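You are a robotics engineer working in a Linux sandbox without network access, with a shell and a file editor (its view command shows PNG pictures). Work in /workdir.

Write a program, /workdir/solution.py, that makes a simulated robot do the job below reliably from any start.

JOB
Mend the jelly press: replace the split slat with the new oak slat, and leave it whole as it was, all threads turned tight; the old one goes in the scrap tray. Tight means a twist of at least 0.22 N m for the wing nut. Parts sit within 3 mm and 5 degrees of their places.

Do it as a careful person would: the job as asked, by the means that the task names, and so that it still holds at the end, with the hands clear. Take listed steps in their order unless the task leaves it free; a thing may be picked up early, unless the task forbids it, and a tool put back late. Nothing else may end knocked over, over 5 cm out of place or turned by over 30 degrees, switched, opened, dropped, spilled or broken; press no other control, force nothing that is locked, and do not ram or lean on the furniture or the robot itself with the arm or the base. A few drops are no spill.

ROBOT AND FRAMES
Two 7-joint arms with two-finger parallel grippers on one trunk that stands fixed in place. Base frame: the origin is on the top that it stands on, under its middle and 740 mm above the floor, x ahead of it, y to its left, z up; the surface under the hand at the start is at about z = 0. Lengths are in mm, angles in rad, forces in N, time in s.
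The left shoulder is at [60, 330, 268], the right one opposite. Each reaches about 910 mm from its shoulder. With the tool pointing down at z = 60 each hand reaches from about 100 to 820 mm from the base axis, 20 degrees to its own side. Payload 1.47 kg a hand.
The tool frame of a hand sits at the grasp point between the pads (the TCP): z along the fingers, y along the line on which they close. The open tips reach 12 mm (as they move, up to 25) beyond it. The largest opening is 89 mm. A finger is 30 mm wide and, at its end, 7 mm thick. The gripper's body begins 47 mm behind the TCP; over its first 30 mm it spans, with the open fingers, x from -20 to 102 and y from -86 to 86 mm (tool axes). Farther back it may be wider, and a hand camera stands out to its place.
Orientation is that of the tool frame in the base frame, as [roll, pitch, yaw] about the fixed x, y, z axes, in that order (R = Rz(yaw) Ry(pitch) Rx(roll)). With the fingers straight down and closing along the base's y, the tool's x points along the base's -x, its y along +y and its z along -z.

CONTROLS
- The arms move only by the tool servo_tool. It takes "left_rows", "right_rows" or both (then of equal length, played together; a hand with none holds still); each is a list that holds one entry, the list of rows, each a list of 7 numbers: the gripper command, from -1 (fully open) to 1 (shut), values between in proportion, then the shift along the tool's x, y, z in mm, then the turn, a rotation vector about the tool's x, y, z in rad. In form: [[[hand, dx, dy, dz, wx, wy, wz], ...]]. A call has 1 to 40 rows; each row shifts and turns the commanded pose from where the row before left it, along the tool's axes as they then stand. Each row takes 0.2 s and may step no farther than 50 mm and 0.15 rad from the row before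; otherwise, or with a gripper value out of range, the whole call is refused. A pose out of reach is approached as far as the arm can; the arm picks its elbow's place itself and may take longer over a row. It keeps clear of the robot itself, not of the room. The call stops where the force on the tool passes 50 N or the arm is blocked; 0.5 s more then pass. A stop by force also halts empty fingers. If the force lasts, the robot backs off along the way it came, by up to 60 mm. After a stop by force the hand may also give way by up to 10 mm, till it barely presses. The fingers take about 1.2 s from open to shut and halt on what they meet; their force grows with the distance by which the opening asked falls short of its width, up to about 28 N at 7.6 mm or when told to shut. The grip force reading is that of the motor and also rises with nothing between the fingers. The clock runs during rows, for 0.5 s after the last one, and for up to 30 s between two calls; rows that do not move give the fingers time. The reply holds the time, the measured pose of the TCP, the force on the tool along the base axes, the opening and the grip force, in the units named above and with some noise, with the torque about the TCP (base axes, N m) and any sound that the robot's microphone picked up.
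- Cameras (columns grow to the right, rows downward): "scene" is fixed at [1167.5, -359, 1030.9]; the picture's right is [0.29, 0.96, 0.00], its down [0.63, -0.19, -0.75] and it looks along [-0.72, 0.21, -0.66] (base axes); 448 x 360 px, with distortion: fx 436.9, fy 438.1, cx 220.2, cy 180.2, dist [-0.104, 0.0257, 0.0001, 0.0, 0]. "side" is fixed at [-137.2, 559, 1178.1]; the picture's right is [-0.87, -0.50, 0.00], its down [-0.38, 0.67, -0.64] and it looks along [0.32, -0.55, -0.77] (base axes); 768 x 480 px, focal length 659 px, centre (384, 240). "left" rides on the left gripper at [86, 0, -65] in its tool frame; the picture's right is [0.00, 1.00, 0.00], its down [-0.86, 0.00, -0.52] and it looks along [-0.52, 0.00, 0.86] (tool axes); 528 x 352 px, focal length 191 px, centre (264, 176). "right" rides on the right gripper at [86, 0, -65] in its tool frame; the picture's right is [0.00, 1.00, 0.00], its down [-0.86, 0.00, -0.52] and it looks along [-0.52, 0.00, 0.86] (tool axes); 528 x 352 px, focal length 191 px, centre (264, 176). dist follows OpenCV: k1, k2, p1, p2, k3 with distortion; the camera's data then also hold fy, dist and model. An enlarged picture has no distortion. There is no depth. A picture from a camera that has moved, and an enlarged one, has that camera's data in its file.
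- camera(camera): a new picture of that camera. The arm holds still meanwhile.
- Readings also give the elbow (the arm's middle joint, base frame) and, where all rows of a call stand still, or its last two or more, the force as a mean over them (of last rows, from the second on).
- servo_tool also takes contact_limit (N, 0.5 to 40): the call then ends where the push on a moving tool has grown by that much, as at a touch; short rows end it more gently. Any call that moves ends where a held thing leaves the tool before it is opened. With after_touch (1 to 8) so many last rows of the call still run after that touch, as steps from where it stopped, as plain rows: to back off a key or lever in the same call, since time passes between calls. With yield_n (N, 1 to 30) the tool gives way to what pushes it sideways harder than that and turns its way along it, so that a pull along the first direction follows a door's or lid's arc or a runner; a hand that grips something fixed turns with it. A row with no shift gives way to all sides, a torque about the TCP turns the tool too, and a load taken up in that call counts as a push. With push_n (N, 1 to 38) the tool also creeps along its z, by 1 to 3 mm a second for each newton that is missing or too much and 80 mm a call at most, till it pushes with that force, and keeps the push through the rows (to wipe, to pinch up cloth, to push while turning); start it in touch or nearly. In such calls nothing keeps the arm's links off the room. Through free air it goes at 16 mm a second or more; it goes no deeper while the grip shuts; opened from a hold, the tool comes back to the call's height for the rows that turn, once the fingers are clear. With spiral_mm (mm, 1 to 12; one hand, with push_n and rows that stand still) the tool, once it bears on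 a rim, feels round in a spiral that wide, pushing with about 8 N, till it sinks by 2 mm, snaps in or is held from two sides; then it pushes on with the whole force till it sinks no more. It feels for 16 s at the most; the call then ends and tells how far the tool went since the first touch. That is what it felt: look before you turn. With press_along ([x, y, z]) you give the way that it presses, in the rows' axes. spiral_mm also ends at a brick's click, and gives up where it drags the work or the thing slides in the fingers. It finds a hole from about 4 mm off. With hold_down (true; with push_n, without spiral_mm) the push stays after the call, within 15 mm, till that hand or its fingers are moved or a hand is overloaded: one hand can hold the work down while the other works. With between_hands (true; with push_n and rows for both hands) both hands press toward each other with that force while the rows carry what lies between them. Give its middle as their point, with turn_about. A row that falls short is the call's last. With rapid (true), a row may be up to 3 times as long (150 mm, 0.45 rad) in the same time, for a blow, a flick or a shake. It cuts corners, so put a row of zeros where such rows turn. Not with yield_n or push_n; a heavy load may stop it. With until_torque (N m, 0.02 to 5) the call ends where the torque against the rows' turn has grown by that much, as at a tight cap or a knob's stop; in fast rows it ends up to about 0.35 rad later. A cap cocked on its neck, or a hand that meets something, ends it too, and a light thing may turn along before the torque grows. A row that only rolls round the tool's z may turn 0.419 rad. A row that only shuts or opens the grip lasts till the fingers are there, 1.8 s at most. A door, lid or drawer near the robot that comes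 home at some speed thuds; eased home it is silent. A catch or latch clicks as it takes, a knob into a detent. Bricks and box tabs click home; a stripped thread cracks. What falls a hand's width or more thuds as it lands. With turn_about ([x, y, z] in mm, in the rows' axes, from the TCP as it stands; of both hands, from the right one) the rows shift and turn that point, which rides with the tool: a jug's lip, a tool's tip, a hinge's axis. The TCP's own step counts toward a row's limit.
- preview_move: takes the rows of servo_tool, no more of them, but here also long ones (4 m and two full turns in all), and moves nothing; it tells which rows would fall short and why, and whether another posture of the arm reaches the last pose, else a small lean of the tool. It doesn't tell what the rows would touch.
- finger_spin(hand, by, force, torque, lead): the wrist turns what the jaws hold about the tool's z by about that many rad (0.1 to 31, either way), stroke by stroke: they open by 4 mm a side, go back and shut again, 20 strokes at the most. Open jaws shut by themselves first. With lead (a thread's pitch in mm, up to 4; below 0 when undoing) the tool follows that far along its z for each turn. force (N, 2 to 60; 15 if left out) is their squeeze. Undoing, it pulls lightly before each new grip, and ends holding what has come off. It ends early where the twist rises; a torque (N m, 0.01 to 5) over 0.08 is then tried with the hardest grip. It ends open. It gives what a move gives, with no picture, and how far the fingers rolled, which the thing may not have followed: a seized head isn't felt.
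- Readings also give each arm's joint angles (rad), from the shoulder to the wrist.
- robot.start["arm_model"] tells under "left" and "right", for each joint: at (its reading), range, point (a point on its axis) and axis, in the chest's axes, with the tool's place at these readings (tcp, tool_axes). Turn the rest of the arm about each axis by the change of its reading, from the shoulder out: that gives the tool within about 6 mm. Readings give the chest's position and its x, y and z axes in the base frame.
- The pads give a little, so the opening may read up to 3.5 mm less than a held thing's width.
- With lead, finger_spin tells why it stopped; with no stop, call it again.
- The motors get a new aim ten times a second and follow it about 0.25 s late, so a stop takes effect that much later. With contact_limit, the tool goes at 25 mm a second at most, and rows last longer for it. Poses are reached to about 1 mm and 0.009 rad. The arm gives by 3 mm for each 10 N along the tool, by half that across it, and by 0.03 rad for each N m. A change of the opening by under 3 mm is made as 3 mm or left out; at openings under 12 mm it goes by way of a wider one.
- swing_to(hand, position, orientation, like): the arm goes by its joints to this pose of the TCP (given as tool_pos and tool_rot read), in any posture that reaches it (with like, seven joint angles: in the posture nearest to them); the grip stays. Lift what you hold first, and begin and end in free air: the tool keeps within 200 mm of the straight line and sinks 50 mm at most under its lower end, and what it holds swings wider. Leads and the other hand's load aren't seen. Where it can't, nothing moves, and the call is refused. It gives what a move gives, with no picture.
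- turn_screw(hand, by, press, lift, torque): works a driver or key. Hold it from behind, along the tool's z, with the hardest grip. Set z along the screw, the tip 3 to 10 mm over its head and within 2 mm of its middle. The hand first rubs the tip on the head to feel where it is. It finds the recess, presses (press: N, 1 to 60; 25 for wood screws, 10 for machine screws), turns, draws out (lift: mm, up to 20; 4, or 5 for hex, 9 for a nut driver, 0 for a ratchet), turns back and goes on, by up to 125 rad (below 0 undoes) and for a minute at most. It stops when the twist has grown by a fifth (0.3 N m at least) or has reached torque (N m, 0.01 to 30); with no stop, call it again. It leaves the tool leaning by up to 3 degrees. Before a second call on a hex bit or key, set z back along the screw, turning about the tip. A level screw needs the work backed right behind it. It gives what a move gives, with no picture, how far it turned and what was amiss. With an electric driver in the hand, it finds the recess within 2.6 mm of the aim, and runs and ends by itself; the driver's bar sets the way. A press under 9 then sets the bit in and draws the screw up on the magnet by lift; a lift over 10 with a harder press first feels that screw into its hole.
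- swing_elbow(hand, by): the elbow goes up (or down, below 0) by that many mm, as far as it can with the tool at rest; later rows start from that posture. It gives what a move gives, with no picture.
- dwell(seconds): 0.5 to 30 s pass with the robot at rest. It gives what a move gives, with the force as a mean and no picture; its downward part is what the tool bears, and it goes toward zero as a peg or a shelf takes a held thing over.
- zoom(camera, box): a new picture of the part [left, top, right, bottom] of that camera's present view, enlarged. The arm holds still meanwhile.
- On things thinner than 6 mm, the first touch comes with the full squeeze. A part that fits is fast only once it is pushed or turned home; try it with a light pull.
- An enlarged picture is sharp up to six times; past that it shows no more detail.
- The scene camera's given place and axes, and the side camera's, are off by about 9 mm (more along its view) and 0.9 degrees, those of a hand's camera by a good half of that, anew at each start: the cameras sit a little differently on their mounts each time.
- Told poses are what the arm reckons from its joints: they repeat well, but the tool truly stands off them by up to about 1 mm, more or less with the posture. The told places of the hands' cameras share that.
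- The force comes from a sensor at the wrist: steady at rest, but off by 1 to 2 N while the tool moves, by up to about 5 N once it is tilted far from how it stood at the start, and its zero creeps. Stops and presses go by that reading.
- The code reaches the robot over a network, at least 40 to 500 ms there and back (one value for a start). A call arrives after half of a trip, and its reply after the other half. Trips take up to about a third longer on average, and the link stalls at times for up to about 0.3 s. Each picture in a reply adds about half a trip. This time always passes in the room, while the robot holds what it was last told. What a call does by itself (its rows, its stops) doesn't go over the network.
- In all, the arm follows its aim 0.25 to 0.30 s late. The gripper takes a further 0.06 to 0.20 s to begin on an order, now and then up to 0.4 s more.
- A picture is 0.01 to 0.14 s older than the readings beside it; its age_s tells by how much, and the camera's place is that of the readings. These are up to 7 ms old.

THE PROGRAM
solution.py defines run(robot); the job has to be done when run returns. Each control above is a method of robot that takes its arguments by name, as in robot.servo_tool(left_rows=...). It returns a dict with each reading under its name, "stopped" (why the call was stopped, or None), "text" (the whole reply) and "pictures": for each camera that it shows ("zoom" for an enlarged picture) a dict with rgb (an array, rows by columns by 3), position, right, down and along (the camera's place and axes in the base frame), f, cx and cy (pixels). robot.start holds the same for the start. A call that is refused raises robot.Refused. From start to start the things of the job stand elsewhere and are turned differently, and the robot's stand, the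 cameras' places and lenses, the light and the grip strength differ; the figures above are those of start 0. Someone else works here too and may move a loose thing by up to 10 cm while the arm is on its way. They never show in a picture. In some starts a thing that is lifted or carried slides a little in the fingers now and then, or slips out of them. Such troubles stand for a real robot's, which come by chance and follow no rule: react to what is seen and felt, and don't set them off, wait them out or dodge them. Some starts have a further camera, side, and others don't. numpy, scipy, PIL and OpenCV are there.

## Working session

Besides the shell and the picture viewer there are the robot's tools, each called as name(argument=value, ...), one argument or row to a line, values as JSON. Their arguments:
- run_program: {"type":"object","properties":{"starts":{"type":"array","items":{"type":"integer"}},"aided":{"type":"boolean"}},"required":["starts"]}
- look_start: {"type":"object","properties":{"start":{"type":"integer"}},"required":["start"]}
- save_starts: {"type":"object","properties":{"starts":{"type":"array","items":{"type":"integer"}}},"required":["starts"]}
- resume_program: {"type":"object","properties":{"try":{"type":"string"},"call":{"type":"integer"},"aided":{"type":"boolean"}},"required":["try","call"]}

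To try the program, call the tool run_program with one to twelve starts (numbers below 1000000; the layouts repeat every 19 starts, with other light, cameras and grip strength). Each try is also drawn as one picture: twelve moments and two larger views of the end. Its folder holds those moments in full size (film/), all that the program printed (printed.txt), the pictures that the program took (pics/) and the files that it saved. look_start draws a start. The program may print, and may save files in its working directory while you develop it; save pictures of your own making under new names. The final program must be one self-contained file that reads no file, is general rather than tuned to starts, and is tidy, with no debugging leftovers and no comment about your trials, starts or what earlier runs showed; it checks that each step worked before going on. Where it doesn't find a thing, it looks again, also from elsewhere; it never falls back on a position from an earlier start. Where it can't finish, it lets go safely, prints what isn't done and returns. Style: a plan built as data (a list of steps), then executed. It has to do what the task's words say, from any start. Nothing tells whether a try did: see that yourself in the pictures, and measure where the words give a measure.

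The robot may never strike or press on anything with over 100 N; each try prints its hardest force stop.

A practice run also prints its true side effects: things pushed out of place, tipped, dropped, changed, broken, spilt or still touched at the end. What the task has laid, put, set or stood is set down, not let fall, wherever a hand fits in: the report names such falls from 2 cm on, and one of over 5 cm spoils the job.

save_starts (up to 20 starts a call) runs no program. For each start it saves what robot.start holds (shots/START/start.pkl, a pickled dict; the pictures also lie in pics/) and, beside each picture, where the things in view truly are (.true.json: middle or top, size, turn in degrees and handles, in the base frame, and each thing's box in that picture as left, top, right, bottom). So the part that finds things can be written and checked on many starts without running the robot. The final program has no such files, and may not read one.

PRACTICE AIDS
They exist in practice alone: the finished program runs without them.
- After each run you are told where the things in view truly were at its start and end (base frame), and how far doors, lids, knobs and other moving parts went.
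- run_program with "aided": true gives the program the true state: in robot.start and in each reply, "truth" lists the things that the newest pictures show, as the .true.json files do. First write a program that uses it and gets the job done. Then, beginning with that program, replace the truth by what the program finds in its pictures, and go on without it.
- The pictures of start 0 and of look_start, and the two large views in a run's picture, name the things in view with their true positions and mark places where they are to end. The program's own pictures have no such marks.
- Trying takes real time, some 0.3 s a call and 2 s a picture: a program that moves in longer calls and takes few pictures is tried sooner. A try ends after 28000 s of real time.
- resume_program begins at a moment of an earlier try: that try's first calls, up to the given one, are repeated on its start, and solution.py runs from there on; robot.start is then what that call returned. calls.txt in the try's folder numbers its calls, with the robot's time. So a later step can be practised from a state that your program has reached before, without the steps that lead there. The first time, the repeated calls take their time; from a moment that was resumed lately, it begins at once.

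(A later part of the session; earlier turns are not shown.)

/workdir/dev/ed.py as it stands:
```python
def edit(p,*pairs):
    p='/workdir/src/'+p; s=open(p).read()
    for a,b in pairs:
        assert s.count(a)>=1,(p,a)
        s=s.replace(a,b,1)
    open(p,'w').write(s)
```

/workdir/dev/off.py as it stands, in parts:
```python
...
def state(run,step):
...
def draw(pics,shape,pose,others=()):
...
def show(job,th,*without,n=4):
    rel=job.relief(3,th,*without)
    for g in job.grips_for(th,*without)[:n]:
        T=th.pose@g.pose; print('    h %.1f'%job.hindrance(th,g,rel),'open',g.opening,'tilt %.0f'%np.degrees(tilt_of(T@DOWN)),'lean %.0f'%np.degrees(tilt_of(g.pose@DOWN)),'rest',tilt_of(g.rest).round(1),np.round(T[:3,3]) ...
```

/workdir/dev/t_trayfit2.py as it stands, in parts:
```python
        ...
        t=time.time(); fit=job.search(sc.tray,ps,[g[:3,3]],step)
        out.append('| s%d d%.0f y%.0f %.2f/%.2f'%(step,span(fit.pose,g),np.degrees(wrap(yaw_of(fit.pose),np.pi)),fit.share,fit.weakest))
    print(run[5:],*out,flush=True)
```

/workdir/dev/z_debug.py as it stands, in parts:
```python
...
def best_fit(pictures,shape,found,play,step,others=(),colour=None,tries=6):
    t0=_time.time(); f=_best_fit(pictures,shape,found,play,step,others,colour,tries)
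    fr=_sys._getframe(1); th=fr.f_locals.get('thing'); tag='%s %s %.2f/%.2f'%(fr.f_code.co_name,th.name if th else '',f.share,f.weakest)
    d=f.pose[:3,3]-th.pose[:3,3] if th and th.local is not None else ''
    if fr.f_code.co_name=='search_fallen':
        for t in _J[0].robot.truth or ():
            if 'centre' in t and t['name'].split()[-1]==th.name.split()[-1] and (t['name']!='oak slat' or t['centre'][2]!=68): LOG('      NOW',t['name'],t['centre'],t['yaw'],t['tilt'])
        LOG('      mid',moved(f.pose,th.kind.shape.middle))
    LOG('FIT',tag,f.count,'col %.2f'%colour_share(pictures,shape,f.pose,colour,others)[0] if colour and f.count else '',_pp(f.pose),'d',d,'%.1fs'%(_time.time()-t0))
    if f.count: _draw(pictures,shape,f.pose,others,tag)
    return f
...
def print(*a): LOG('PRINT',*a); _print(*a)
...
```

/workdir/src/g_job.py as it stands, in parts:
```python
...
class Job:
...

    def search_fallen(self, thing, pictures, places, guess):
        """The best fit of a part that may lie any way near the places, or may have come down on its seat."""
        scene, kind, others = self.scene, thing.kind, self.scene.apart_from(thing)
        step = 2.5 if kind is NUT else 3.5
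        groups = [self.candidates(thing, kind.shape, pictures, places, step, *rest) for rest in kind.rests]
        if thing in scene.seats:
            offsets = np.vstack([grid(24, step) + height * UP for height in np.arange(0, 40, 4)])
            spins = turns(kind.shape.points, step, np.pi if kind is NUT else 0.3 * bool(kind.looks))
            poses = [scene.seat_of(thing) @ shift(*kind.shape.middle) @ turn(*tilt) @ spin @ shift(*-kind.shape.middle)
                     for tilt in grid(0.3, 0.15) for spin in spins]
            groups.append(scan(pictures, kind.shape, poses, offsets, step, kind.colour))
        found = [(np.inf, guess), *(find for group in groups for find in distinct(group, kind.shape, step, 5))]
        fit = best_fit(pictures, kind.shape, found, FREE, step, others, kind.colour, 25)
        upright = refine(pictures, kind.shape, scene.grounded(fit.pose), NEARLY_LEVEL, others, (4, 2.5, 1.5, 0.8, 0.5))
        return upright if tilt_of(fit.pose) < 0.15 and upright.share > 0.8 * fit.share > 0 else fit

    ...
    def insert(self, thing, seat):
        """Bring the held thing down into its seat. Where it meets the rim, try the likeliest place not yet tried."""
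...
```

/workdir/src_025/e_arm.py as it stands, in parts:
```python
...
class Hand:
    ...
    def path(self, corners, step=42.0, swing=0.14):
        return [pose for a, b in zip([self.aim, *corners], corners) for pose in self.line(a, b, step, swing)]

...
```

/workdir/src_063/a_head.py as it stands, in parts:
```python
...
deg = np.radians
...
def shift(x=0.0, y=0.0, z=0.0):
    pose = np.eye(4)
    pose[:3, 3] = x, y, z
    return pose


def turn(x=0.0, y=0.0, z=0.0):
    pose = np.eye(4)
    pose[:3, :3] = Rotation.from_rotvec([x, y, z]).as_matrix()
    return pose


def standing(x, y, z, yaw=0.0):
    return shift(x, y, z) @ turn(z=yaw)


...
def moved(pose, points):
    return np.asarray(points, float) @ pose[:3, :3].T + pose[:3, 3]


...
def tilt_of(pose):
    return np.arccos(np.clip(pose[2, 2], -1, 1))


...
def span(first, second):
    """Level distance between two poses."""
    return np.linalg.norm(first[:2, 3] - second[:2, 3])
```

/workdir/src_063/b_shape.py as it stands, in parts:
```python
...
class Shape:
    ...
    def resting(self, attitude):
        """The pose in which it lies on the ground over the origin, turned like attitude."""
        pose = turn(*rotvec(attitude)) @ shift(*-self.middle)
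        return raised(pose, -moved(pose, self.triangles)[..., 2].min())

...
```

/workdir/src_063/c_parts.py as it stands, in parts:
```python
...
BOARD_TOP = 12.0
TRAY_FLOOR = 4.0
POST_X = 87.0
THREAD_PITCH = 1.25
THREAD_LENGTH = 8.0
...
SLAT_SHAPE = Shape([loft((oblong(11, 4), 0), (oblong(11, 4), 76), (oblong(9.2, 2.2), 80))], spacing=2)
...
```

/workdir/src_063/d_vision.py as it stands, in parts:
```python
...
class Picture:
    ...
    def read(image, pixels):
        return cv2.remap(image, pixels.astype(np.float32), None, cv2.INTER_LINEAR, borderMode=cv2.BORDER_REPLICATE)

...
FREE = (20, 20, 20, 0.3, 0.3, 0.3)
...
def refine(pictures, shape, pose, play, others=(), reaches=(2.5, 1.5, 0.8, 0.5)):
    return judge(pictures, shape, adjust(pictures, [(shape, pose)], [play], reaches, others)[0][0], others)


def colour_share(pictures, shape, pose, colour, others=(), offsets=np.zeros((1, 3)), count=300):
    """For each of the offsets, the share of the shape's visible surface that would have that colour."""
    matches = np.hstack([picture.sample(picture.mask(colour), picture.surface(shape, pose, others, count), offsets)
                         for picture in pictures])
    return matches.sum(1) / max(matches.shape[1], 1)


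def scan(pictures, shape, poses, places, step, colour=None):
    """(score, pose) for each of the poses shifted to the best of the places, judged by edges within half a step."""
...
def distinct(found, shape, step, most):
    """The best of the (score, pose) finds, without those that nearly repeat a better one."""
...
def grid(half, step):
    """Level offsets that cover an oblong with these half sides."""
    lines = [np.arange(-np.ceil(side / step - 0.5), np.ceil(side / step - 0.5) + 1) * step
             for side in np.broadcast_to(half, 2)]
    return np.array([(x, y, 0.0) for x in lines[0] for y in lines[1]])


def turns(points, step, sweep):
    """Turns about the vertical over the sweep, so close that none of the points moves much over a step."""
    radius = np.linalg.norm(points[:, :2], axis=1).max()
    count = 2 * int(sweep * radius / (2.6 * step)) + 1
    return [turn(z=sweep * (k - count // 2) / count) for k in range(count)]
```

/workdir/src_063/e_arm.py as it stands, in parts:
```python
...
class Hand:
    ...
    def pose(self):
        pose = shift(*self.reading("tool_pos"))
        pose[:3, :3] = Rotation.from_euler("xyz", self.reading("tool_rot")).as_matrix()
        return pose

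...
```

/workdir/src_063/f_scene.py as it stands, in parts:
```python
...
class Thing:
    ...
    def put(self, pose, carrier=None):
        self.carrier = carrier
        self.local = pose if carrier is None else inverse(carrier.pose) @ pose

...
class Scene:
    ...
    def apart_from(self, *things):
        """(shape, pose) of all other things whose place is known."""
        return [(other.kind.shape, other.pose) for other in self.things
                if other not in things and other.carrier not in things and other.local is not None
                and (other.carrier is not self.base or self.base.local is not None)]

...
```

```bash
cd /workdir && sed -n '/^ 357 FIT/,/PRINT/p' runs/065_start294/log.txt | cut -c1-200; echo ==== 290; sed -n '/^ 307 FIT/,/^ 339 FIT/p' runs/065_start290/log.txt | cut -c1-200 | tail -16; echo === 292; sed -n '/^ 319 FIT/,/PRINT/p' runs/065_start292/log.txt | cut -c1-200 | tail -8; echo === 293;  sed -n '/^ 483 FIT/,$p' runs/065_start293/log.txt | grep 'PRINT\|new slat\|push_n\|yoke' | cut -c1-160 | head -40
```

```text
 357 FIT fit_near first wing nut 0.72/0.65 201 col 0.81 [250.75 231.86  11.18] y-93.92 t0.15 d [ 0.06 -0.17 -0.13] 0.1s
 358    t700 n13 g0.55 [251.6 -66.7 299.9] J [ 0.44 -0.58  0.39  2.31  0.21  1.37 -0.22] F [-0.1, 0.6, -0.2] Tz 0.01 w 20.1   
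 359 FIT fit_near second wing nut 0.65/0.59 114 col 0.84 [252.46 -66.52  11.01] y-154.63 t0.13 d [ 0.21 -0.02  0.01] 0.1s
 360    preview every row is in reach
 361    t702 n1 g0.26 [251.6 -66.7 299.9] J [ 0.44 -0.58  0.39  2.31  0.21  1.37 -0.22] F [0.0, 0.6, -0.4] Tz 0.02 w 32.9   
 362    t708 n21 g0.26 [192.2 -77.2 173. ] J [ 1.03 -0.59  0.07  2.73  0.03  1.   -2.33] F [-0.1, 0.7, -0.2] Tz 0.01 w 32.9   
 363    t712 n15 g0.26 [192.6 -76.7  97.7] J [ 1.02 -0.41  0.08  2.85  0.03  0.7  -2.32] F [-0.1, 0.4, -0.1] Tz 0.01 w 32.9 {'contact_limit': 8}  
 364 FIT fit_near new slat 0.87/0.84 109 col 0.96 [250.01 -62.1   45.24] y-75.46 t111.77 d [-0.46 -0.22  0.51] 0.0s
 365    t713 n1 g0.26 [192.5 -76.5  78.5] J [ 1.02 -0.34  0.08  2.87  0.02  0.62 -2.32] F [0.0, 0.6, -0.1] Tz 0.02 w 32.9   
 366    t717 n13 g0.26 [192.5 -77.3  39.2] J [ 1.01 -0.18  0.09  2.89  0.01  0.44 -2.31] F [0.1, 0.5, 0.2] Tz 0.02 w 32.9 {'contact_limit': 5}  
 367    t718 n1 g1.00 [192.5 -77.3  39.2] J [ 1.01 -0.18  0.09  2.88  0.01  0.46 -2.31] F [-0.1, 0.5, 0.2] Tz 0.02 w 22.0   
 368    t721 n7 g1.00 [192.8 -77.2  67.2] J [ 1.02 -0.29  0.08  2.87  0.02  0.58 -2.32] F [0.1, 0.5, -0.2] Tz 0.01 w 22.0 {'contact_limit': 15}  
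 368 PRINT new slat: there was no room for the new slat
==== 290
 325 FIT fit_near second wing nut 0.73/0.70 182 col 0.84 [329.75 -87.48  11.67] y-60.68 t0.07 d [-0.42 -0.4  -0.02] 0.1s
 326    t590 n1 g1.00 [330.4 -86.8 299.9] J [ 0.36 -0.41  0.31  2.22  0.13  1.32 -0.12] F [0.0, 0.2, 0.4] Tz -0.03 w 0.0   
 327    t593 n13 g1.00 [259.    7.4 172.1] J [ 0.66 -0.2   0.37  2.4   0.08  0.93 -1.13] F [0.3, 0.4, 0.2] Tz -0.01 w 0.0   
 328    t599 n24 g1.00 [258.7   6.7  55. ] J [ 0.65  0.08  0.38  2.52 -0.06  0.55 -1.01] F [0.2, -0.1, 0.1] Tz -0.03 w 0.0 {'contact_limit': 8}  
 329    t602 n24 g1.00 [258.7   6.8  44.3] J [ 0.65  0.11  0.38  2.53 -0.09  0.51 -0.99] F [0.3, 0.1, 0.5] Tz 0.0 w 0.0 {'contact_limit': 2} stopped in row 13 (right hand): the force on the tool chang
 330    t604 n13 g1.00 [258.7   6.8  44.3] J [ 0.65  0.11  0.38  2.53 -0.09  0.52 -0.99] F [0.1, -0.1, 0.4] Tz 0.0 w 0.0 {'contact_limit': 2} stopped in row 3 (right hand): the force on the tool chang
 331    t608 n19 g1.00 [285.8 -41.   43.9] J [ 0.57  0.04  0.34  2.62 -0.04  0.48 -1.16] F [0.0, -0.3, 0.4] Tz -0.02 w 0.0 {'push_n': 3}  
 332    t609 n1 g1.00 [285.5 -41.3  83.3] J [ 0.57 -0.09  0.34  2.6   0.04  0.62 -1.22] F [0.2, -0.3, 0.1] Tz -0.02 w 0.0   
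 333    t610 n1 g0.55 [285.4 -41.1  83.9] J [ 0.57 -0.09  0.34  2.6   0.04  0.62 -1.22] F [0.2, 0.0, 0.1] Tz -0.01 w 20.0   
 334    t614 n13 g0.55 [274.4 -17.1 299.8] J [ 0.43 -0.38  0.46  2.17  0.17  1.32 -0.15] F [0.0, -0.1, 0.1] Tz -0.02 w 20.0   
 335 FIT fit_near split slat 0.20/0.08 146 col 0.97 [244.39  13.7   15.5 ] y-137.98 t90.24 d [ 0.12 -0.18 -0.12] 0.1s
 335 FIT fit_near split slat 0.78/0.22 138 col 0.96 [234.03  37.48  12.19] y-136.38 t91.74 d [-10.24  23.6   -3.42] 0.4s
 336    t616 n3 g0.55 [271.9 -14.3 299.8] J [ 0.43 -0.38  0.46  2.17  0.17  1.32 -0.15] F [0.2, 0.2, 0.1] Tz -0.02 w 20.0   
 338    t622 n22 g0.55 [272.  -14.8 299.6] J [ 0.84 -0.34  0.12  2.17  0.04  1.31 -2.64] F [-0.1, 0.1, 0.1] Tz -0.02 w 20.0   
 339       mid [259.34  13.17  19.12]
 339 FIT search_fallen split slat 0.66/0.53 246 col 1.00 [287.12 -15.6   19.34] y-136.07 t90.32 d [ 42.86 -29.48   3.72] 6.0s
=== 292
 335 FIT fit_near first wing nut 0.75/0.74 169 col 0.85 [ 326.65 -111.81   11.59] y-77.77 t0.07 d [ 0.74 -0.05 -0.04] 0.1s
 336    t579 n5 g0.55 [ 252.5 -101.5  299.3] J [ 0.71 -0.63  0.12  2.39  0.07  1.38 -0.08] F [0.5, -0.3, 0.2] Tz -0.02 w 20.1   
 337 FIT fit_near second wing nut 0.73/0.62 174 col 0.91 [ 253.42 -101.75   11.58] y-79.47 t0.06 d [ 0.89  0.43 -0.09] 0.1s
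 338    preview every row is in reach
 339    t580 n1 g0.26 [ 252.6 -101.9  299.4] J [ 0.71 -0.63  0.12  2.39  0.07  1.38 -0.08] F [0.6, -0.2, 0.3] Tz -0.02 w 32.7   
 340    t586 n26 g0.26 [327.7 -44.7 177. ] J [ 0.91 -0.43 -0.01  2.77 -0.91  0.46 -1.74] F [-0.3, -0.8, 0.1] Tz 0.03 w 32.7   
 341    t589 n23 g0.26 [328.  -44.4 151.2] J [ 0.85 -0.35  0.02  2.78 -1.03  0.39 -1.62] F [-0.3, -0.5, 0.3] Tz 0.01 w 32.7 {'contact_limit': 8} stopped in row 7 (right hand): the force on the tool ch
 341 PRINT split slat: something stood in the way
=== 293
 483 FIT search_fallen new slat 0.95/0.86 194 col 0.99 [223.24 -24.22  26.29] y43.44 t76.06 d [ 7.08 16.26 14.29] 1.9s
 491 FIT fit_near yoke 0.78/0.68 444 col 0.63 [204.43 -18.83  11.3 ] y-178.67 t0.11 d [-0.1   0.25  0.19] 0.1s
 504 FIT fit_near new slat 0.86/0.74 80 col 0.99 [223.02 -24.01  26.54] y-136.47 t74.83 d [-0.22  0.21  0.24] 0.1s
 507 PRINT new slat: the fingers met something beside the new slat
 510 FIT fit_near new slat 0.86/0.84 98 col 0.99 [220.7  -22.44  28.53] y-135.78 t77.30 d [-2.32  1.57  1.99] 0.1s
 518 FIT fit_near yoke 0.78/0.71 445 col 0.58 [204.76 -19.02  11.33] y-178.68 t0.12 d [ 0.33 -0.2   0.03] 0.2s
 537 FIT fit_near new slat 0.18/0.13 91 col 0.80 [220.63 -19.62  28.77] y-136.85 t77.05 d [-0.07  2.82  0.23] 0.0s
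 537 FIT fit_near new slat 0.84/0.80 96 col 0.99 [228.07  -5.73  26.94] y-148.30 t77.96 d [ 7.37 16.7  -1.59] 0.1s
 541 FIT fit_near new slat 0.87/0.85 109 col 0.97 [227.94  -5.41  27.19] y-148.38 t77.69 d [-0.13  0.32  0.25] 0.1s
 544 PRINT new slat: the fingers met something beside the new slat
 547 FIT fit_near new slat 0.30/0.06 95 col 0.56 [232.72  -8.14  28.88] y-150.95 t75.37 d [ 4.78 -2.73  1.69] 0.1s
 547 FIT fit_near new slat 0.87/0.84 99 col 0.97 [223.64   7.61  22.56] y-150.88 t74.94 d [-4.3  13.02 -4.63] 0.2s
 555 FIT fit_near yoke 0.80/0.74 430 col 0.67 [204.52 -19.39  11.28] y-178.72 t0.12 d [-0.24 -0.36 -0.05] 0.1s
 567 FIT fit_near new slat 0.68/0.41 59 col 0.88 [223.79   9.03  25.78] y-151.54 t76.77 d [0.15 1.42 3.22] 0.1s
 570 PRINT new slat: something stood in the way
 573 FIT fit_near new slat 0.71/0.68 84 col 0.99 [260.42 -59.45  41.47] y-152.79 t100.08 d [-0.58  0.02 -0.18] 0.0s
 581 FIT fit_near yoke 0.79/0.72 433 col 0.65 [204.76 -19.03  11.15] y-179.03 t0.10 d [ 0.24  0.36 -0.13] 0.1s
 593 FIT fit_near new slat 0.86/0.81 60 col 0.96 [223.15  10.13  26.42] y-151.62 t78.30 d [-1.22 -0.02  0.07] 0.0s
 597 PRINT new slat: the fingers met something beside the new slat
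 600 FIT fit_near new slat 0.81/0.76 88 col 1.00 [224.12  10.93  25.8 ] y-151.72 t76.55 d [ 0.96  0.8  -0.63] 0.1s
 608 FIT fit_near yoke 0.79/0.69 428 col 0.66 [204.91 -18.55  11.27] y-179.05 t0.11 d [0.16 0.48 0.11] 0.1s
 620 FIT fit_near new slat 0.82/0.80 81 col 0.96 [224.02  11.44  26.47] y-152.02 t77.31 d [-0.1   0.51  0.67] 0.0s
 624 PRINT new slat: the fingers met something beside the new slat
 627 FIT fit_near new slat 0.11/0.04 90 col 0.66 [224.51  14.51  26.91] y-154.85 t77.28 d [0.49 3.08 0.44] 0.0s
 627 FIT fit_near new slat 0.63/0.10 90 col 0.76 [223.89  21.76  27.99] y-148.35 t78.39 d [-0.12 10.32  1.52] 0.1s
 631 FIT search_fallen new slat 0.43/0.24 107 col 0.49 [239.87 -49.03  33.66] y-152.28 t108.63 d [ 15.85 -60.47   7.19] 1.3s
 635 FIT search_fallen new slat 0.57/0.50 165 col 0.89 [215.98  33.91  23.17] y31.53 t82.60 d [-8.04 22.48 -3.3 ] 1.8s
 651 FIT fit_near yoke 0.80/0.75 419 col 0.66 [204.86 -18.79  11.5 ] y-179.05 t0.14 d [-0.06 -0.25  0.23] 0.1s
 664 FIT fit_near yoke 0.75/0.72 436 col 0.74 [204.81 -18.69  11.89] y-179.10 t0.09 d [-0.04  0.11 -0.11] 0.2s
 671 FIT measure_held yoke 0.72/0.67 442  [ 429.57 -225.65   56.84] y120.55 t0.10 d [ 1.19 -0.1   0.04] 0.1s
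 679 FIT fit_near yoke 0.72/0.70 461 col 0.69 [ 428.41 -224.81    0.34] y120.79 t0.07 d [-0.08 -0.1   0.34] 0.1s
 684 FIT fit_near new slat 0.40/0.34 100 col 0.92 [214.48  33.21  23.35] y-148.05 t81.23 d [-1.5  -0.71  0.18] 0.1s
 684 FIT fit_near new slat 0.82/0.71 100 col 0.99 [211.27  30.67  17.06] y-146.24 t89.65 d [-4.71 -3.24 -6.11] 0.1s
 688 FIT fit_near new slat 0.84/0.79 100 col 0.99 [210.97  30.78  16.73] y-146.26 t88.82 d [-0.3   0.11 -0.33] 0.1s
 694 PRINT new slat: the fingers met something beside the new slat
 697 FIT fit_near new slat 0.42/0.05 115 col 0.62 [210.61  28.98  16.78] y-146.23 t88.81 d [-0.36 -1.8   0.05] 0.0s
 697 FIT fit_near new slat 0.59/0.20 107 col 0.87 [201.87  42.5   17.05] y-146.51 t89.10 d [-9.1  11.71  0.32] 0.1s
 701 FIT search_fallen new slat 0.72/0.65 248 col 0.97 [241.66 -18.35  18.72] y-146.91 t91.00 d [ 30.69 -49.14   1.99] 1.2s
 705 FIT search_fallen new slat 0.88/0.76 292 col 0.98 [198.38  48.45  16.28] y32.93 t88.50 d [-12.6   17.67  -0.45] 1.6s
 717 FIT fit_near yoke 0.72/0.67 456 col 0.67 [ 428.89 -225.14   -0.24] y120.89 t0.17 d [ 0.47 -0.33 -0.58] 0.1s
```

```bash
cd /workdir && cat > /tmp/e3.py <<'EOF'
import sys; sys.path.insert(0,'dev')
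from ed import edit
edit('c_parts.py',('TRAY_FLOOR = 4.0\n','TRAY_FLOOR = 4.0\nCAGE_FLOOR = 36.0\n'))
edit('g_job.py',
('''    def search_fallen(self, thing, pictures, places, guess):
        """The best fit of a part that may lie any way near the places, or may have come down on its seat."""
''','''    def cage_candidates(self, slat, pictures, step, tilt, spin):
        """(score, pose) for the slat leaning that way inside the press's cage."""
        floor = self.scene.base.pose @ shift(z=CAGE_FLOOR)
        rest = SLAT_SHAPE.resting(turn(x=deg(tilt)) @ turn(z=deg(spin)))
        poses = [floor @ way @ rest for way in turns(moved(rest, SLAT_SHAPE.points), step, 2 * np.pi)]
        return scan(pictures, SLAT_SHAPE, poses, grid(45, step), step, slat.kind.colour)

    def search_fallen(self, thing, pictures, places, guess):
        """The best fit of a part that may lie any way near the places, or may have come down in the press."""
'''),
('''        found = [(np.inf, guess), *(find for group in groups for find in distinct(group, kind.shape, step, 5))]
''','''        if kind.shape is SLAT_SHAPE and any(span(shift(*place), scene.base.pose) < 130 for place in places):
            leans = itertools.product((25, 40, 55, 70), (0, 45, 90, 135))
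            groups.append([find for lean in leans for find in self.cage_candidates(thing, pictures, step, *lean)])
        found = [(np.inf, guess), *(find for group in groups for find in distinct(group, kind.shape, step, 5))]
'''))
EOF
python /tmp/e3.py; ./build.sh; for s in 285 287 291; do echo == $s; sed -n '/INJECT/,/cannot get/p' runs/065_start$s/log.txt | grep 'FIT.*split' | cut -c1-120; done; echo == 289; sed -n '/INJECT drop new/,/not where/p' runs/065_start289/log.txt | grep 'FIT.*new' | cut -c1-120
cat > /tmp/o3.py <<'EOF'
exec(open('dev/off.py').read())
rows=[]
for run,step,css in (('065_start285',9,((308,310),(312,314))),('065_start287',9,((306,308),(314,316))),('065_start289',10,((361,363),(365,367)))):
    job=state(run,step); sc=job.scene; th=sc.split_slat if step==9 else sc.new_slat; row=[]
    for cs in css:
        th.put(standing(0,0,0)); pics=[job.pic(c) for c in cs]; t=time.time()
        f=job.search_fallen(th,pics,[sc.base.pose[:3,3]],sc.base.pose); th.put(f.pose); print(run,'%.2f/%.2f'%(f.share,f.weakest),f.count,th.middle,f.pose[:3,2],'%.0fs'%(time.time()-t))
        row+=draw(pics,SLAT_SHAPE,f.pose,sc.apart_from(th))
        show(job,th,n=2)
    rows.append(np.hstack(row))
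cv2.imwrite('/tmp/m.png',np.vstack(rows))
EOF
python /tmp/o3.py
```

```text
== 285
 306 FIT fit_near split slat 0.39/0.22 95 col 0.66 [271.66  18.47  12.  ] y-94.62 t0.03 d [ 0.04 -0.66 -0.  ] 0.1s
 306 FIT fit_near split slat 0.30/0.24 78 col 0.76 [274.44  16.13  11.98] y-114.32 t0.03 d [ 2.81 -3.01 -0.02] 0.1s
 310 FIT search_fallen split slat 0.42/0.23 243 col 0.48 [270.81  91.86  55.1 ] y-113.86 t9.84 d [-0.82 72.73 43.1 ] 2.0
 314 FIT search_fallen split slat 0.33/0.12 296 col 0.42 [248.71  70.75  64.07] y-115.41 t1.79 d [-22.92  51.62  52.07] 
 318 FIT search_fallen split slat 0.45/0.23 65 col 0.51 [234.39  81.43  37.73] y62.54 t88.50 d [-37.23  62.29  25.73] 1.
 322 FIT search_fallen split slat 0.42/0.13 69 col 0.48 [313.39  54.26  29.76] y-105.43 t76.77 d [41.76 35.12 17.76] 1.9
 326 FIT search_fallen split slat 0.56/0.17 314 col 0.39 [ 397.56 -125.78   32.6 ] y72.51 t86.81 d [ 125.93 -144.92   20
 330 FIT search_fallen split slat 0.19/0.17 219 col 0.42 [ 310.79 -164.5    15.6 ] y-85.19 t8.77 d [  39.16 -183.64    3
 334 FIT search_fallen split slat 0.57/0.49 79 col 0.73 [220.02 211.57  13.19] y-25.39 t17.13 d [-51.6  192.43   1.19] 3
 338 FIT search_fallen split slat 0.56/0.01 223 col 0.65 [167.5  181.86  11.36] y-177.86 t91.66 d [-104.12  162.72   -0.
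 342 FIT search_fallen split slat 0.65/0.52 153 col 0.99 [-97.48  18.26  21.02] y88.97 t121.60 d [-369.11   -0.88    9.0
 346 FIT search_fallen split slat 0.64/0.47 118 col 1.00 [-82.68  -3.4  -19.59] y91.67 t88.20 d [-354.3   -22.54  -31.59
== 287
 304 FIT fit_near split slat 0.33/0.11 32 col 0.79 [258.09 -43.52  12.01] y-128.60 t0.01 d [-2.06  4.29  0.01] 0.1s
 304 FIT fit_near split slat 0.37/0.21 31 col 0.80 [265.32 -49.37  11.98] y-128.84 t0.01 d [ 5.17 -1.56 -0.02] 0.3s
 308 FIT search_fallen split slat 0.36/0.33 278 col 0.34 [ 347.35 -184.98   10.59] y-99.62 t71.85 d [  87.19 -137.17   -
 312 FIT search_fallen split slat 0.36/0.28 242 col 0.34 [ 303.32 -189.87   16.27] y81.07 t1.56 d [  43.17 -142.06    4.
 316 FIT search_fallen split slat 0.42/0.29 62 col 0.65 [223.52  -4.54  39.6 ] y107.28 t109.16 d [-36.64  43.27  27.6 ] 
 320 FIT search_fallen split slat 0.55/0.36 67 col 0.90 [209.45  -8.6   30.93] y-96.03 t88.42 d [-50.71  39.21  18.93] 1
 324 FIT search_fallen split slat 0.30/0.12 84 col 0.41 [351.74   9.41  15.48] y-94.34 t4.03 d [91.58 57.22  3.48] 1.3s
 328 FIT search_fallen split slat 0.33/0.21 108 col 0.32 [350.92  14.77  48.81] y-60.43 t98.38 d [90.77 62.58 36.81] 1.1
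 332 FIT search_fallen split slat 0.33/0.29 194 col 0.60 [ 361.46 -209.67   19.73] y-119.80 t90.66 d [ 101.31 -161.86   
 336 FIT search_fallen split slat 0.28/0.21 177 col 0.44 [ 365.68 -210.41   18.52] y77.51 t89.97 d [ 105.53 -162.6     6
 340 FIT search_fallen split slat 0.66/0.45 161 col 0.87 [-10.05 -57.27  24.32] y4.16 t79.90 d [-270.21   -9.46   12.32]
 344 FIT search_fallen split slat 0.57/0.40 156 col 0.74 [ -37.1  -131.06  -13.55] y174.82 t75.93 d [-297.25  -83.25  -2
== 291
 304 FIT fit_near split slat 0.00/0.00 0  [0. 0. 0.] y0.00 t0.00 d [-217.53  119.57  -12.  ] 0.0s
 304 FIT fit_near split slat 0.09/0.04 34 col 0.43 [ 225.43 -114.06   11.99] y-90.25 t0.01 d [ 7.9   5.51 -0.01] 0.1s
 308 FIT search_fallen split slat 0.39/0.30 207 col 0.58 [204.93 -47.54  34.11] y-89.49 t15.86 d [-12.6   72.03  22.11] 
 312 FIT search_fallen split slat 0.34/0.21 156 col 0.45 [214.28 -48.27  29.32] y-87.26 t22.22 d [-3.25 71.3  17.32] 2.0
 316 FIT search_fallen split slat 0.48/0.22 71 col 0.48 [181.29 -74.65  48.52] y93.35 t105.02 d [-36.24  44.92  36.52] 1
 320 FIT search_fallen split slat 0.44/0.25 67 col 0.46 [182.04 -73.81  46.53] y89.43 t97.51 d [-35.49  45.76  34.53] 2.
 324 FIT search_fallen split slat 0.53/0.16 198 col 0.31 [153.33 -10.46  37.79] y3.32 t110.59 d [-64.2  109.11  25.79] 1
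 328 FIT search_fallen split slat 0.50/0.22 107 col 0.33 [186.29 -78.77  35.7 ] y-89.17 t0.20 d [-31.24  40.8   23.7 ] 1
 332 FIT search_fallen split slat 0.82/0.64 307 col 0.65 [ 169.88 -240.05   23.83] y-77.97 t90.69 d [ -47.65 -120.48   1
 336 FIT search_fallen split slat 0.93/0.84 257 col 0.92 [ 169.72 -239.74   23.45] y6.57 t89.88 d [ -47.81 -120.17   11.
== 289
 359 FIT fit_near new slat 0.11/0.09 79 col 0.78 [320.17  86.87  11.99] y-127.17 t0.01 d [ 0.67  1.07 -0.01] 0.1s
 359 FIT fit_near new slat 0.22/0.12 77 col 0.92 [309.52  74.39  12.01] y-101.01 t0.02 d [ -9.99 -11.41   0.01] 0.4s
 363 FIT search_fallen new slat 0.53/0.34 90 col 1.00 [280.16 109.24  16.94] y-65.92 t97.62 d [-39.35  23.44   4.94] 5.5
 367 FIT search_fallen new slat 0.40/0.31 251 col 0.46 [315.64 119.09  39.8 ] y-127.89 t28.32 d [-3.86 33.29 27.8 ] 2.1s
 371 FIT search_fallen new slat 0.81/0.76 290 col 1.00 [282.12 107.43  47.35] y52.22 t85.57 d [-37.39  21.62  35.35] 1.2
 375 FIT search_fallen new slat 0.83/0.67 256 col 1.00 [282.8  107.18  51.99] y52.15 t90.20 d [-36.7   21.38  39.99] 1.5
 396 FIT fit_near new slat 0.00/0.00 0  [0. 0. 0.] y0.00 t0.00 d [-282.8  -107.18  -51.99] 0.1s
 396 FIT fit_near new slat 0.48/0.00 13 col 0.88 [269.04  89.35  51.99] y-117.54 t90.20 d [-13.76 -17.83   0.  ] 0.3s
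 400 FIT fit_near new slat 0.12/0.07 70 col 0.58 [341.18  53.27  51.64] y64.05 t90.64 d [ 0.6   1.15 -0.05] 0.1s
 400 FIT fit_near new slat 0.52/0.46 112 col 0.54 [332.18  41.94  51.47] y55.29 t83.39 d [ -8.4  -10.18  -0.21] 0.2s
 404 FIT fit_near new slat 0.38/0.27 82 col 0.47 [334.19  42.19  51.5 ] y56.53 t83.84 d [2.01 0.26 0.02] 0.1s
 404 FIT fit_near new slat 0.44/0.41 68 col 0.33 [348.53  28.96  48.8 ] y53.91 t88.96 d [ 16.35 -12.97  -2.67] 0.2s
065_start285 0.42/0.23 243 [267.38  85.95  94.51] [-0.09 -0.15  0.99] 7s
    h 0.0 open 20 tilt 10 lean 0 rest 0.0 [263.  79. 141.] [ 0.09  0.15 -0.99]
    h 0.0 open 20 tilt 10 lean 20 rest 0.0 [266.  84. 141.] [-0.06 -0.17 -0.98]
065_start285 0.22/0.18 263 [290.9   73.56  72.87] [ 0.6  -0.59  0.54] 9s
    h 33.0 open 33 tilt 23 lean 40 rest 0.0 [311.  58. 100.] [-0.38  0.07 -0.92]
    h 33.0 open 33 tilt 23 lean 40 rest 0.0 [311.  58. 100.] [-0.38  0.07 -0.92]
065_start287 0.68/0.00 24 [278.54 -25.66  31.62] [ 0.8 -0.6 -0. ] 7s
    h 85.5 open 20 tilt 35 lean 55 rest 0.0 [311. -50.  52.] [-0.46  0.34 -0.82]
    h 85.5 open 20 tilt 20 lean 70 rest 0.0 [308. -48.  51.] [-0.28  0.21 -0.94]
065_start287 0.45/0.29 30 [261.38   7.55  31.34] [0.95 0.31 0.09] 7s
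    h 81.6 open 33 tilt 15 lean 70 rest 0.0 [288.  16.  54.] [-0.25 -0.09 -0.97]
    h 81.6 open 33 tilt 5 lean 90 rest 1.6 [283.  15.  52.] [ 0.08  0.02 -1.  ]
065_start289 0.70/0.47 241 [315.4   81.8   52.59] [ 0.79 -0.61  0.  ] 8s
    h 39.0 open 33 tilt 50 lean 40 rest 0.0 [345.  60.  79.] [-0.64  0.42 -0.64]
    h 41.1 open 33 tilt 35 lean 55 rest 0.0 [342.  63.  80.] [-0.5   0.29 -0.82]
065_start289 0.85/0.75 254 [314.13  82.82  52.82] [ 0.79 -0.61 -0.  ] 4s
    h 39.2 open 33 tilt 35 lean 55 rest 0.0 [340.  62.  80.] [-0.46  0.35 -0.82]
    h 44.4 open 33 tilt 35 lean 55 rest 0.0 [340.  62.  80.] [-0.46  0.35 -0.82]
```

View /tmp/m.png

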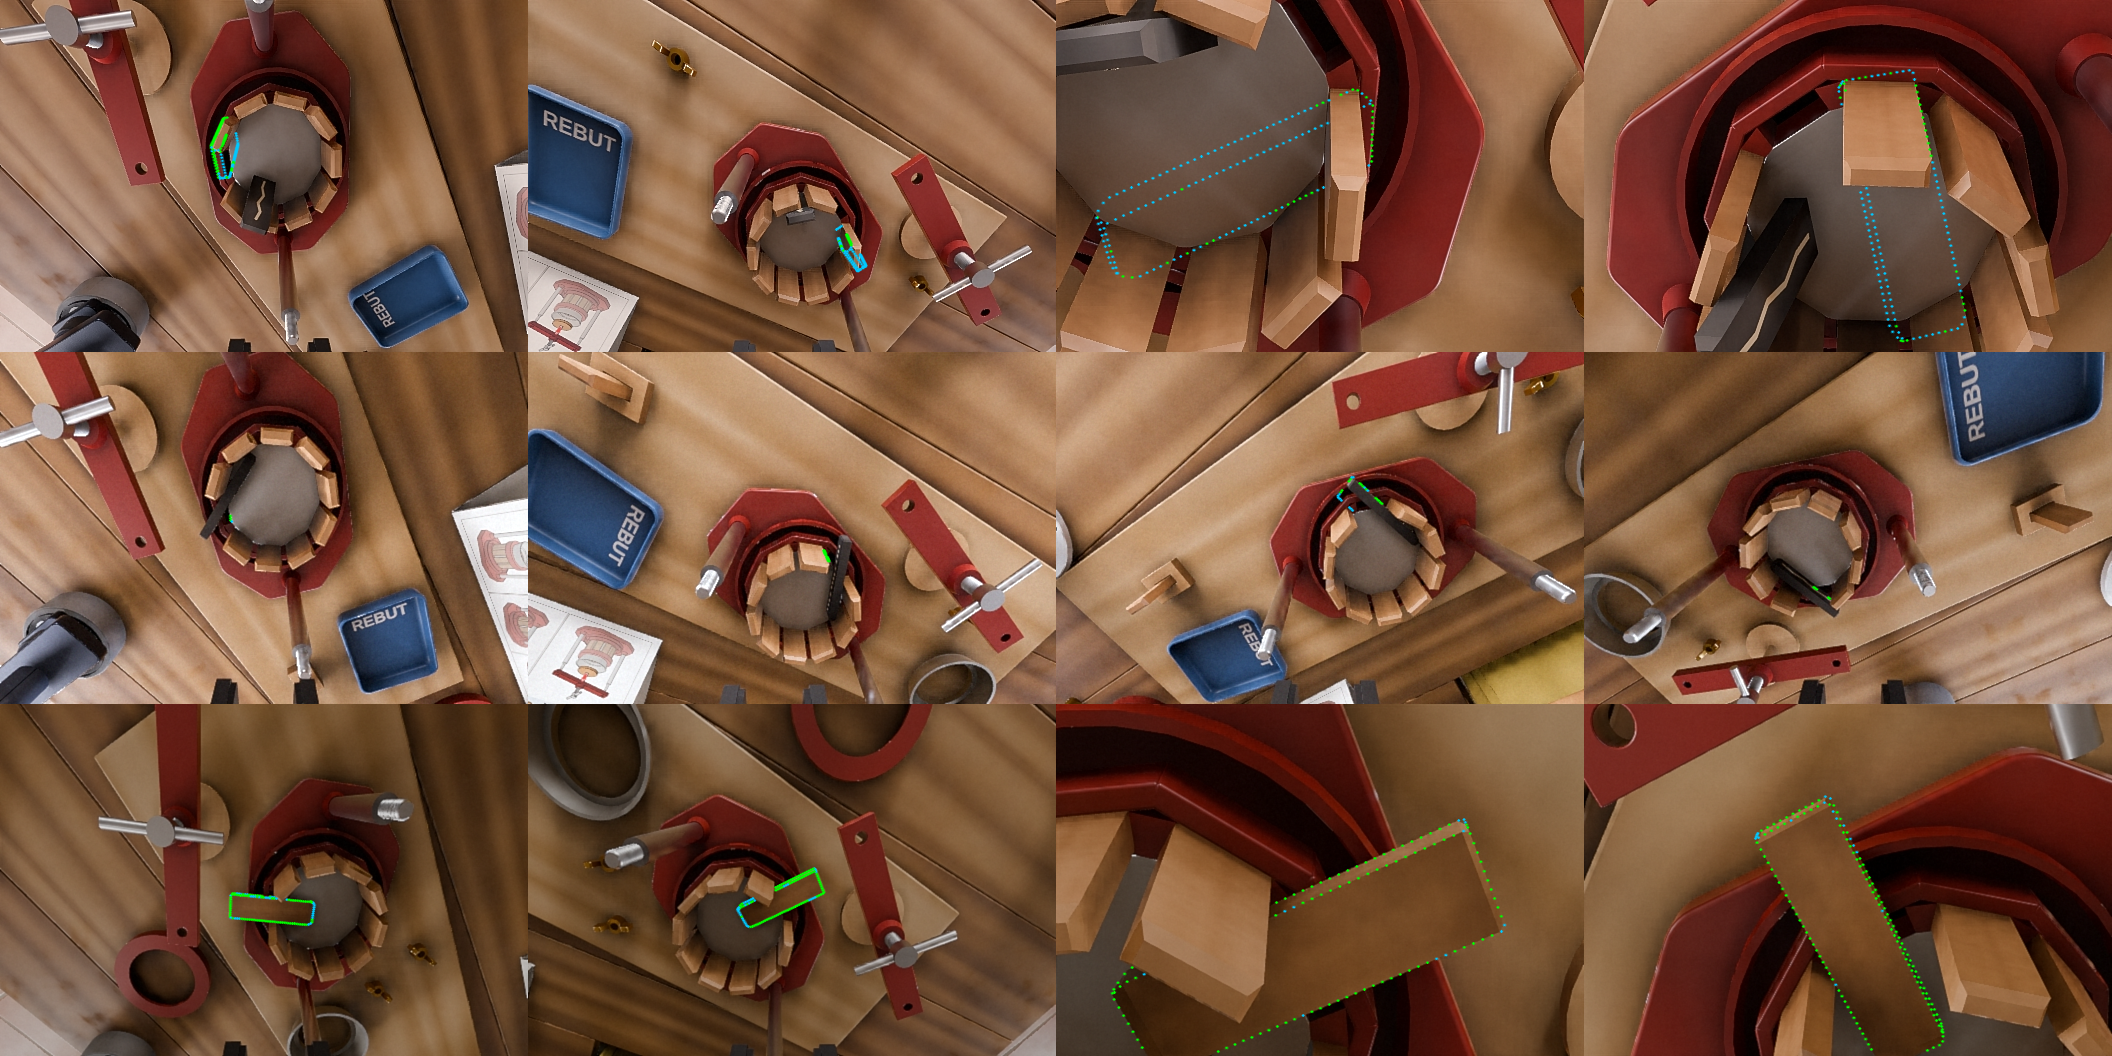

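```bash
cd /workdir && cat > /tmp/o4.py <<'EOF'
exec(open('dev/off.py').read())
rows=[]
for run,step,css in (('065_start285',9,((308,310),(316,318))),('065_start287',9,((306,308),(314,316)))):
    job=state(run,step); sc=job.scene; th=sc.split_slat; row=[]
    for cs in css:
        th.put(standing(0,0,0)); pics=[job.pic(c) for c in cs]; t=time.time(); others=sc.apart_from(th)
        found=[f for lean in itertools.product((10,25,40,55,70),(0,45,90,135)) for f in job.cage_candidates(th,pics,3.5,*lean)]
        D=distinct(found,SLAT_SHAPE,3.5,60); fits=[refine(pics,SLAT_SHAPE,p,FREE,others,(3.5,2.1,1.5,1,.6,.5)) for _,p in D]
        o=np.argsort([-(f.share+f.weakest) for f in fits])[:3]
        print(run,cs,len(found),[(int(k),'%.2f'%D[k][0],'%.2f/%.2f'%(fits[k].share,fits[k].weakest),fits[k].count,round(np.degrees(tilt_of(fits[k].pose))),'col %.2f'%colour_share(pics,SLAT_SHAPE,fits[k].pose,is_grey,others)[0]) for k in o],'%.0fs'%(time.time()-t))
        row+=draw(pics,SLAT_SHAPE,fits[o[0]].pose,others)
    rows.append(np.hstack(row))
cv2.imwrite('/tmp/m.png',np.vstack(rows))
EOF
python /tmp/o4.py; sed -n 1,94p src/d_vision.py
```

```text
065_start285 (308, 310) 860 [(35, '0.20', '0.68/0.57', 217, 17, 'col 0.91'), (4, '0.23', '0.57/0.41', 212, 11, 'col 0.91'), (1, '0.24', '0.48/0.44', 206, 8, 'col 0.41')] 9s
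065_start285 (316, 318) 860 [(15, '0.22', '0.51/0.37', 316, 11, 'col 0.88'), (50, '0.20', '0.44/0.28', 273, 41, 'col 0.40'), (6, '0.23', '0.41/0.30', 291, 9, 'col 0.30')] 7s
065_start287 (306, 308) 860 [(56, '0.19', '0.62/0.56', 184, 10, 'col 0.28'), (0, '0.29', '0.63/0.55', 165, 7, 'col 0.15'), (8, '0.22', '0.54/0.41', 163, 8, 'col 0.19')] 7s
065_start287 (314, 316) 860 [(39, '0.20', '0.60/0.50', 155, 7, 'col 0.43'), (37, '0.20', '0.54/0.36', 259, 5, 'col 0.22'), (11, '0.21', '0.48/0.31', 314, 44, 'col 0.51')] 7s
# ---------------------------------------------------------------- vision

class Picture:
    """A picture, its camera's pose as told, and the things known to stand in its way."""

    def __init__(self, data, mount, blockers=()):
        self.rgb = np.asarray(data["rgb"], np.float32)
        self.told = shift(*data["position"])
        self.told[:3, :3] = Rotation.from_matrix(np.c_[data["right"], data["down"], data["along"]]).as_matrix()
        self.camera = self.told @ mount
        self.focal, self.centre = data["f"], np.array([data["cx"], data["cy"]]) - 0.5
        self.size = np.array(self.rgb.shape[1::-1])
        self.blockers = list(blockers)
        smooth = cv2.GaussianBlur(self.rgb, (0, 0), 0.8)
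        self.slopes = [cv2.Sobel(smooth, -1, 1 - axis, axis, scale=1 / 8) for axis in (0, 1)]
        self.faint = max(1.2, 2.0 * float(np.median(np.linalg.norm(self.slopes[0], axis=2))))
        self.edge_map, self.mask = functools.cache(self._edge_map), functools.cache(self._mask)

    @property
    def eye(self):
        return self.camera[:3, 3]

    def project(self, points):
        local = (points - self.eye) @ self.camera[:3, :3]
        return self.centre + self.focal * local[..., :2] / np.maximum(local[..., 2:], 1.0)

    def shows(self, pixels):
        return ((pixels >= 3) & (pixels <= self.size - 4)).all(-1)

    def scale_at(self, point):
        """Pixels for each mm across the line of sight."""
        return self.focal / max((point - self.eye) @ self.camera[:3, 2], 20.0)

    @staticmethod
    def read(image, pixels):
        return cv2.remap(image, pixels.astype(np.float32), None, cv2.INTER_LINEAR, borderMode=cv2.BORDER_REPLICATE)

    def sample(self, layers, points, offsets, layer=0):
        """What a stack of maps of this picture holds at the points, moved by each offset; 0 outside the picture."""
        if not len(points) or not len(offsets):
            return np.zeros((len(offsets), len(points)))
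        axes, (width, height) = self.camera[:3, :3], self.size
        x, y, z = np.float32((points - self.eye) @ axes).T[:, None] + np.float32(offsets @ axes).T[..., None]
        scale = np.float32(self.focal) / np.maximum(z, 1)
        columns, rows = x * scale + np.float32(self.centre[0]), y * scale + np.float32(self.centre[1])
        columns[(rows < 0) | (rows > height - 1)] = -2
        return cv2.remap(layers.reshape(-1, width), columns, rows + np.float32(layer * height), cv2.INTER_NEAREST)

    def outline(self, shape, pose, others=(), most=2000):
        """Indices of the shape's edge points that this picture should show, thinned out to most."""
        points = moved(pose, shape.points)
        index = np.flatnonzero(shape.facing(moved(inverse(pose), self.eye)) & self.shows(self.project(points)))
        index = index[np.linspace(0, len(index) - 1, min(len(index), most)).astype(int)]
        return index[in_sight(points[index], self.eye, [*self.blockers, *others, (shape, pose)])]

    def surface(self, shape, pose, others=(), count=300):
        """Points on the shape's surface that this picture should show."""
        points = moved(pose, shape.skin(count))
        points = points[self.shows(self.project(points))]
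        return points[in_sight(points, self.eye, [*self.blockers, *others, (shape, pose)])]

    def colours(self, points):
        columns, rows = np.round(self.project(points)).astype(int).T
        return self.rgb[rows, columns]

    def _mask(self, colour):
        return np.float32(colour(self.rgb))

    def trace(self, shape, pose, index):
        """Those edge points in space and in the picture, and the edges' normals in the picture."""
        points = moved(pose, shape.points[index])
        pixels = self.project(points)
        along = unit(self.project(moved(pose, shape.points[index] + 0.1 * shape.along[index])) - pixels)
        return points, pixels, along[:, ::-1] * [-1, 1]

    def edges_near(self, pixels, normals, reach):
        """Offset along each normal to the likeliest edge within reach, and its weight (0 for none)."""
        steps = np.arange(-np.ceil(reach) - 1, np.ceil(reach) + 1.1, 0.5)
        places = pixels[:, None] + normals[:, None] * steps[:, None]
        dx, dy = (self.read(slope, places) for slope in self.slopes)
        nx, ny = normals[:, 0, None, None], normals[:, 1, None, None]
        across = np.linalg.norm(dx * nx + dy * ny, axis=2)
        lengthwise = np.linalg.norm(dy * nx - dx * ny, axis=2)
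        before, here, after = across[:, :-2], across[:, 1:-1], across[:, 2:]
        peak = (here >= before) & (here > after) & (here > self.faint) & (here > 2 * lengthwise[:, 1:-1])
        offset = steps[1:-1] + 0.25 * (after - before) / np.maximum(2 * here - before - after, 1e-6)
        weight = np.where(peak & (np.abs(offset) <= reach), here / (here + 3 * self.faint), 0)
        best = np.argmax(weight * np.exp(-2 * (np.clip(offset / reach, -1, 1)) ** 2), 1)
        rows = np.arange(len(pixels))
        return np.where(weight[rows, best] > 0, offset[rows, best], 0), weight[rows, best]

    def _edge_map(self, slack):
        """For eight directions, how much more edge runs that way within slack pixels than other ways."""
        dx, dy = self.slopes
```

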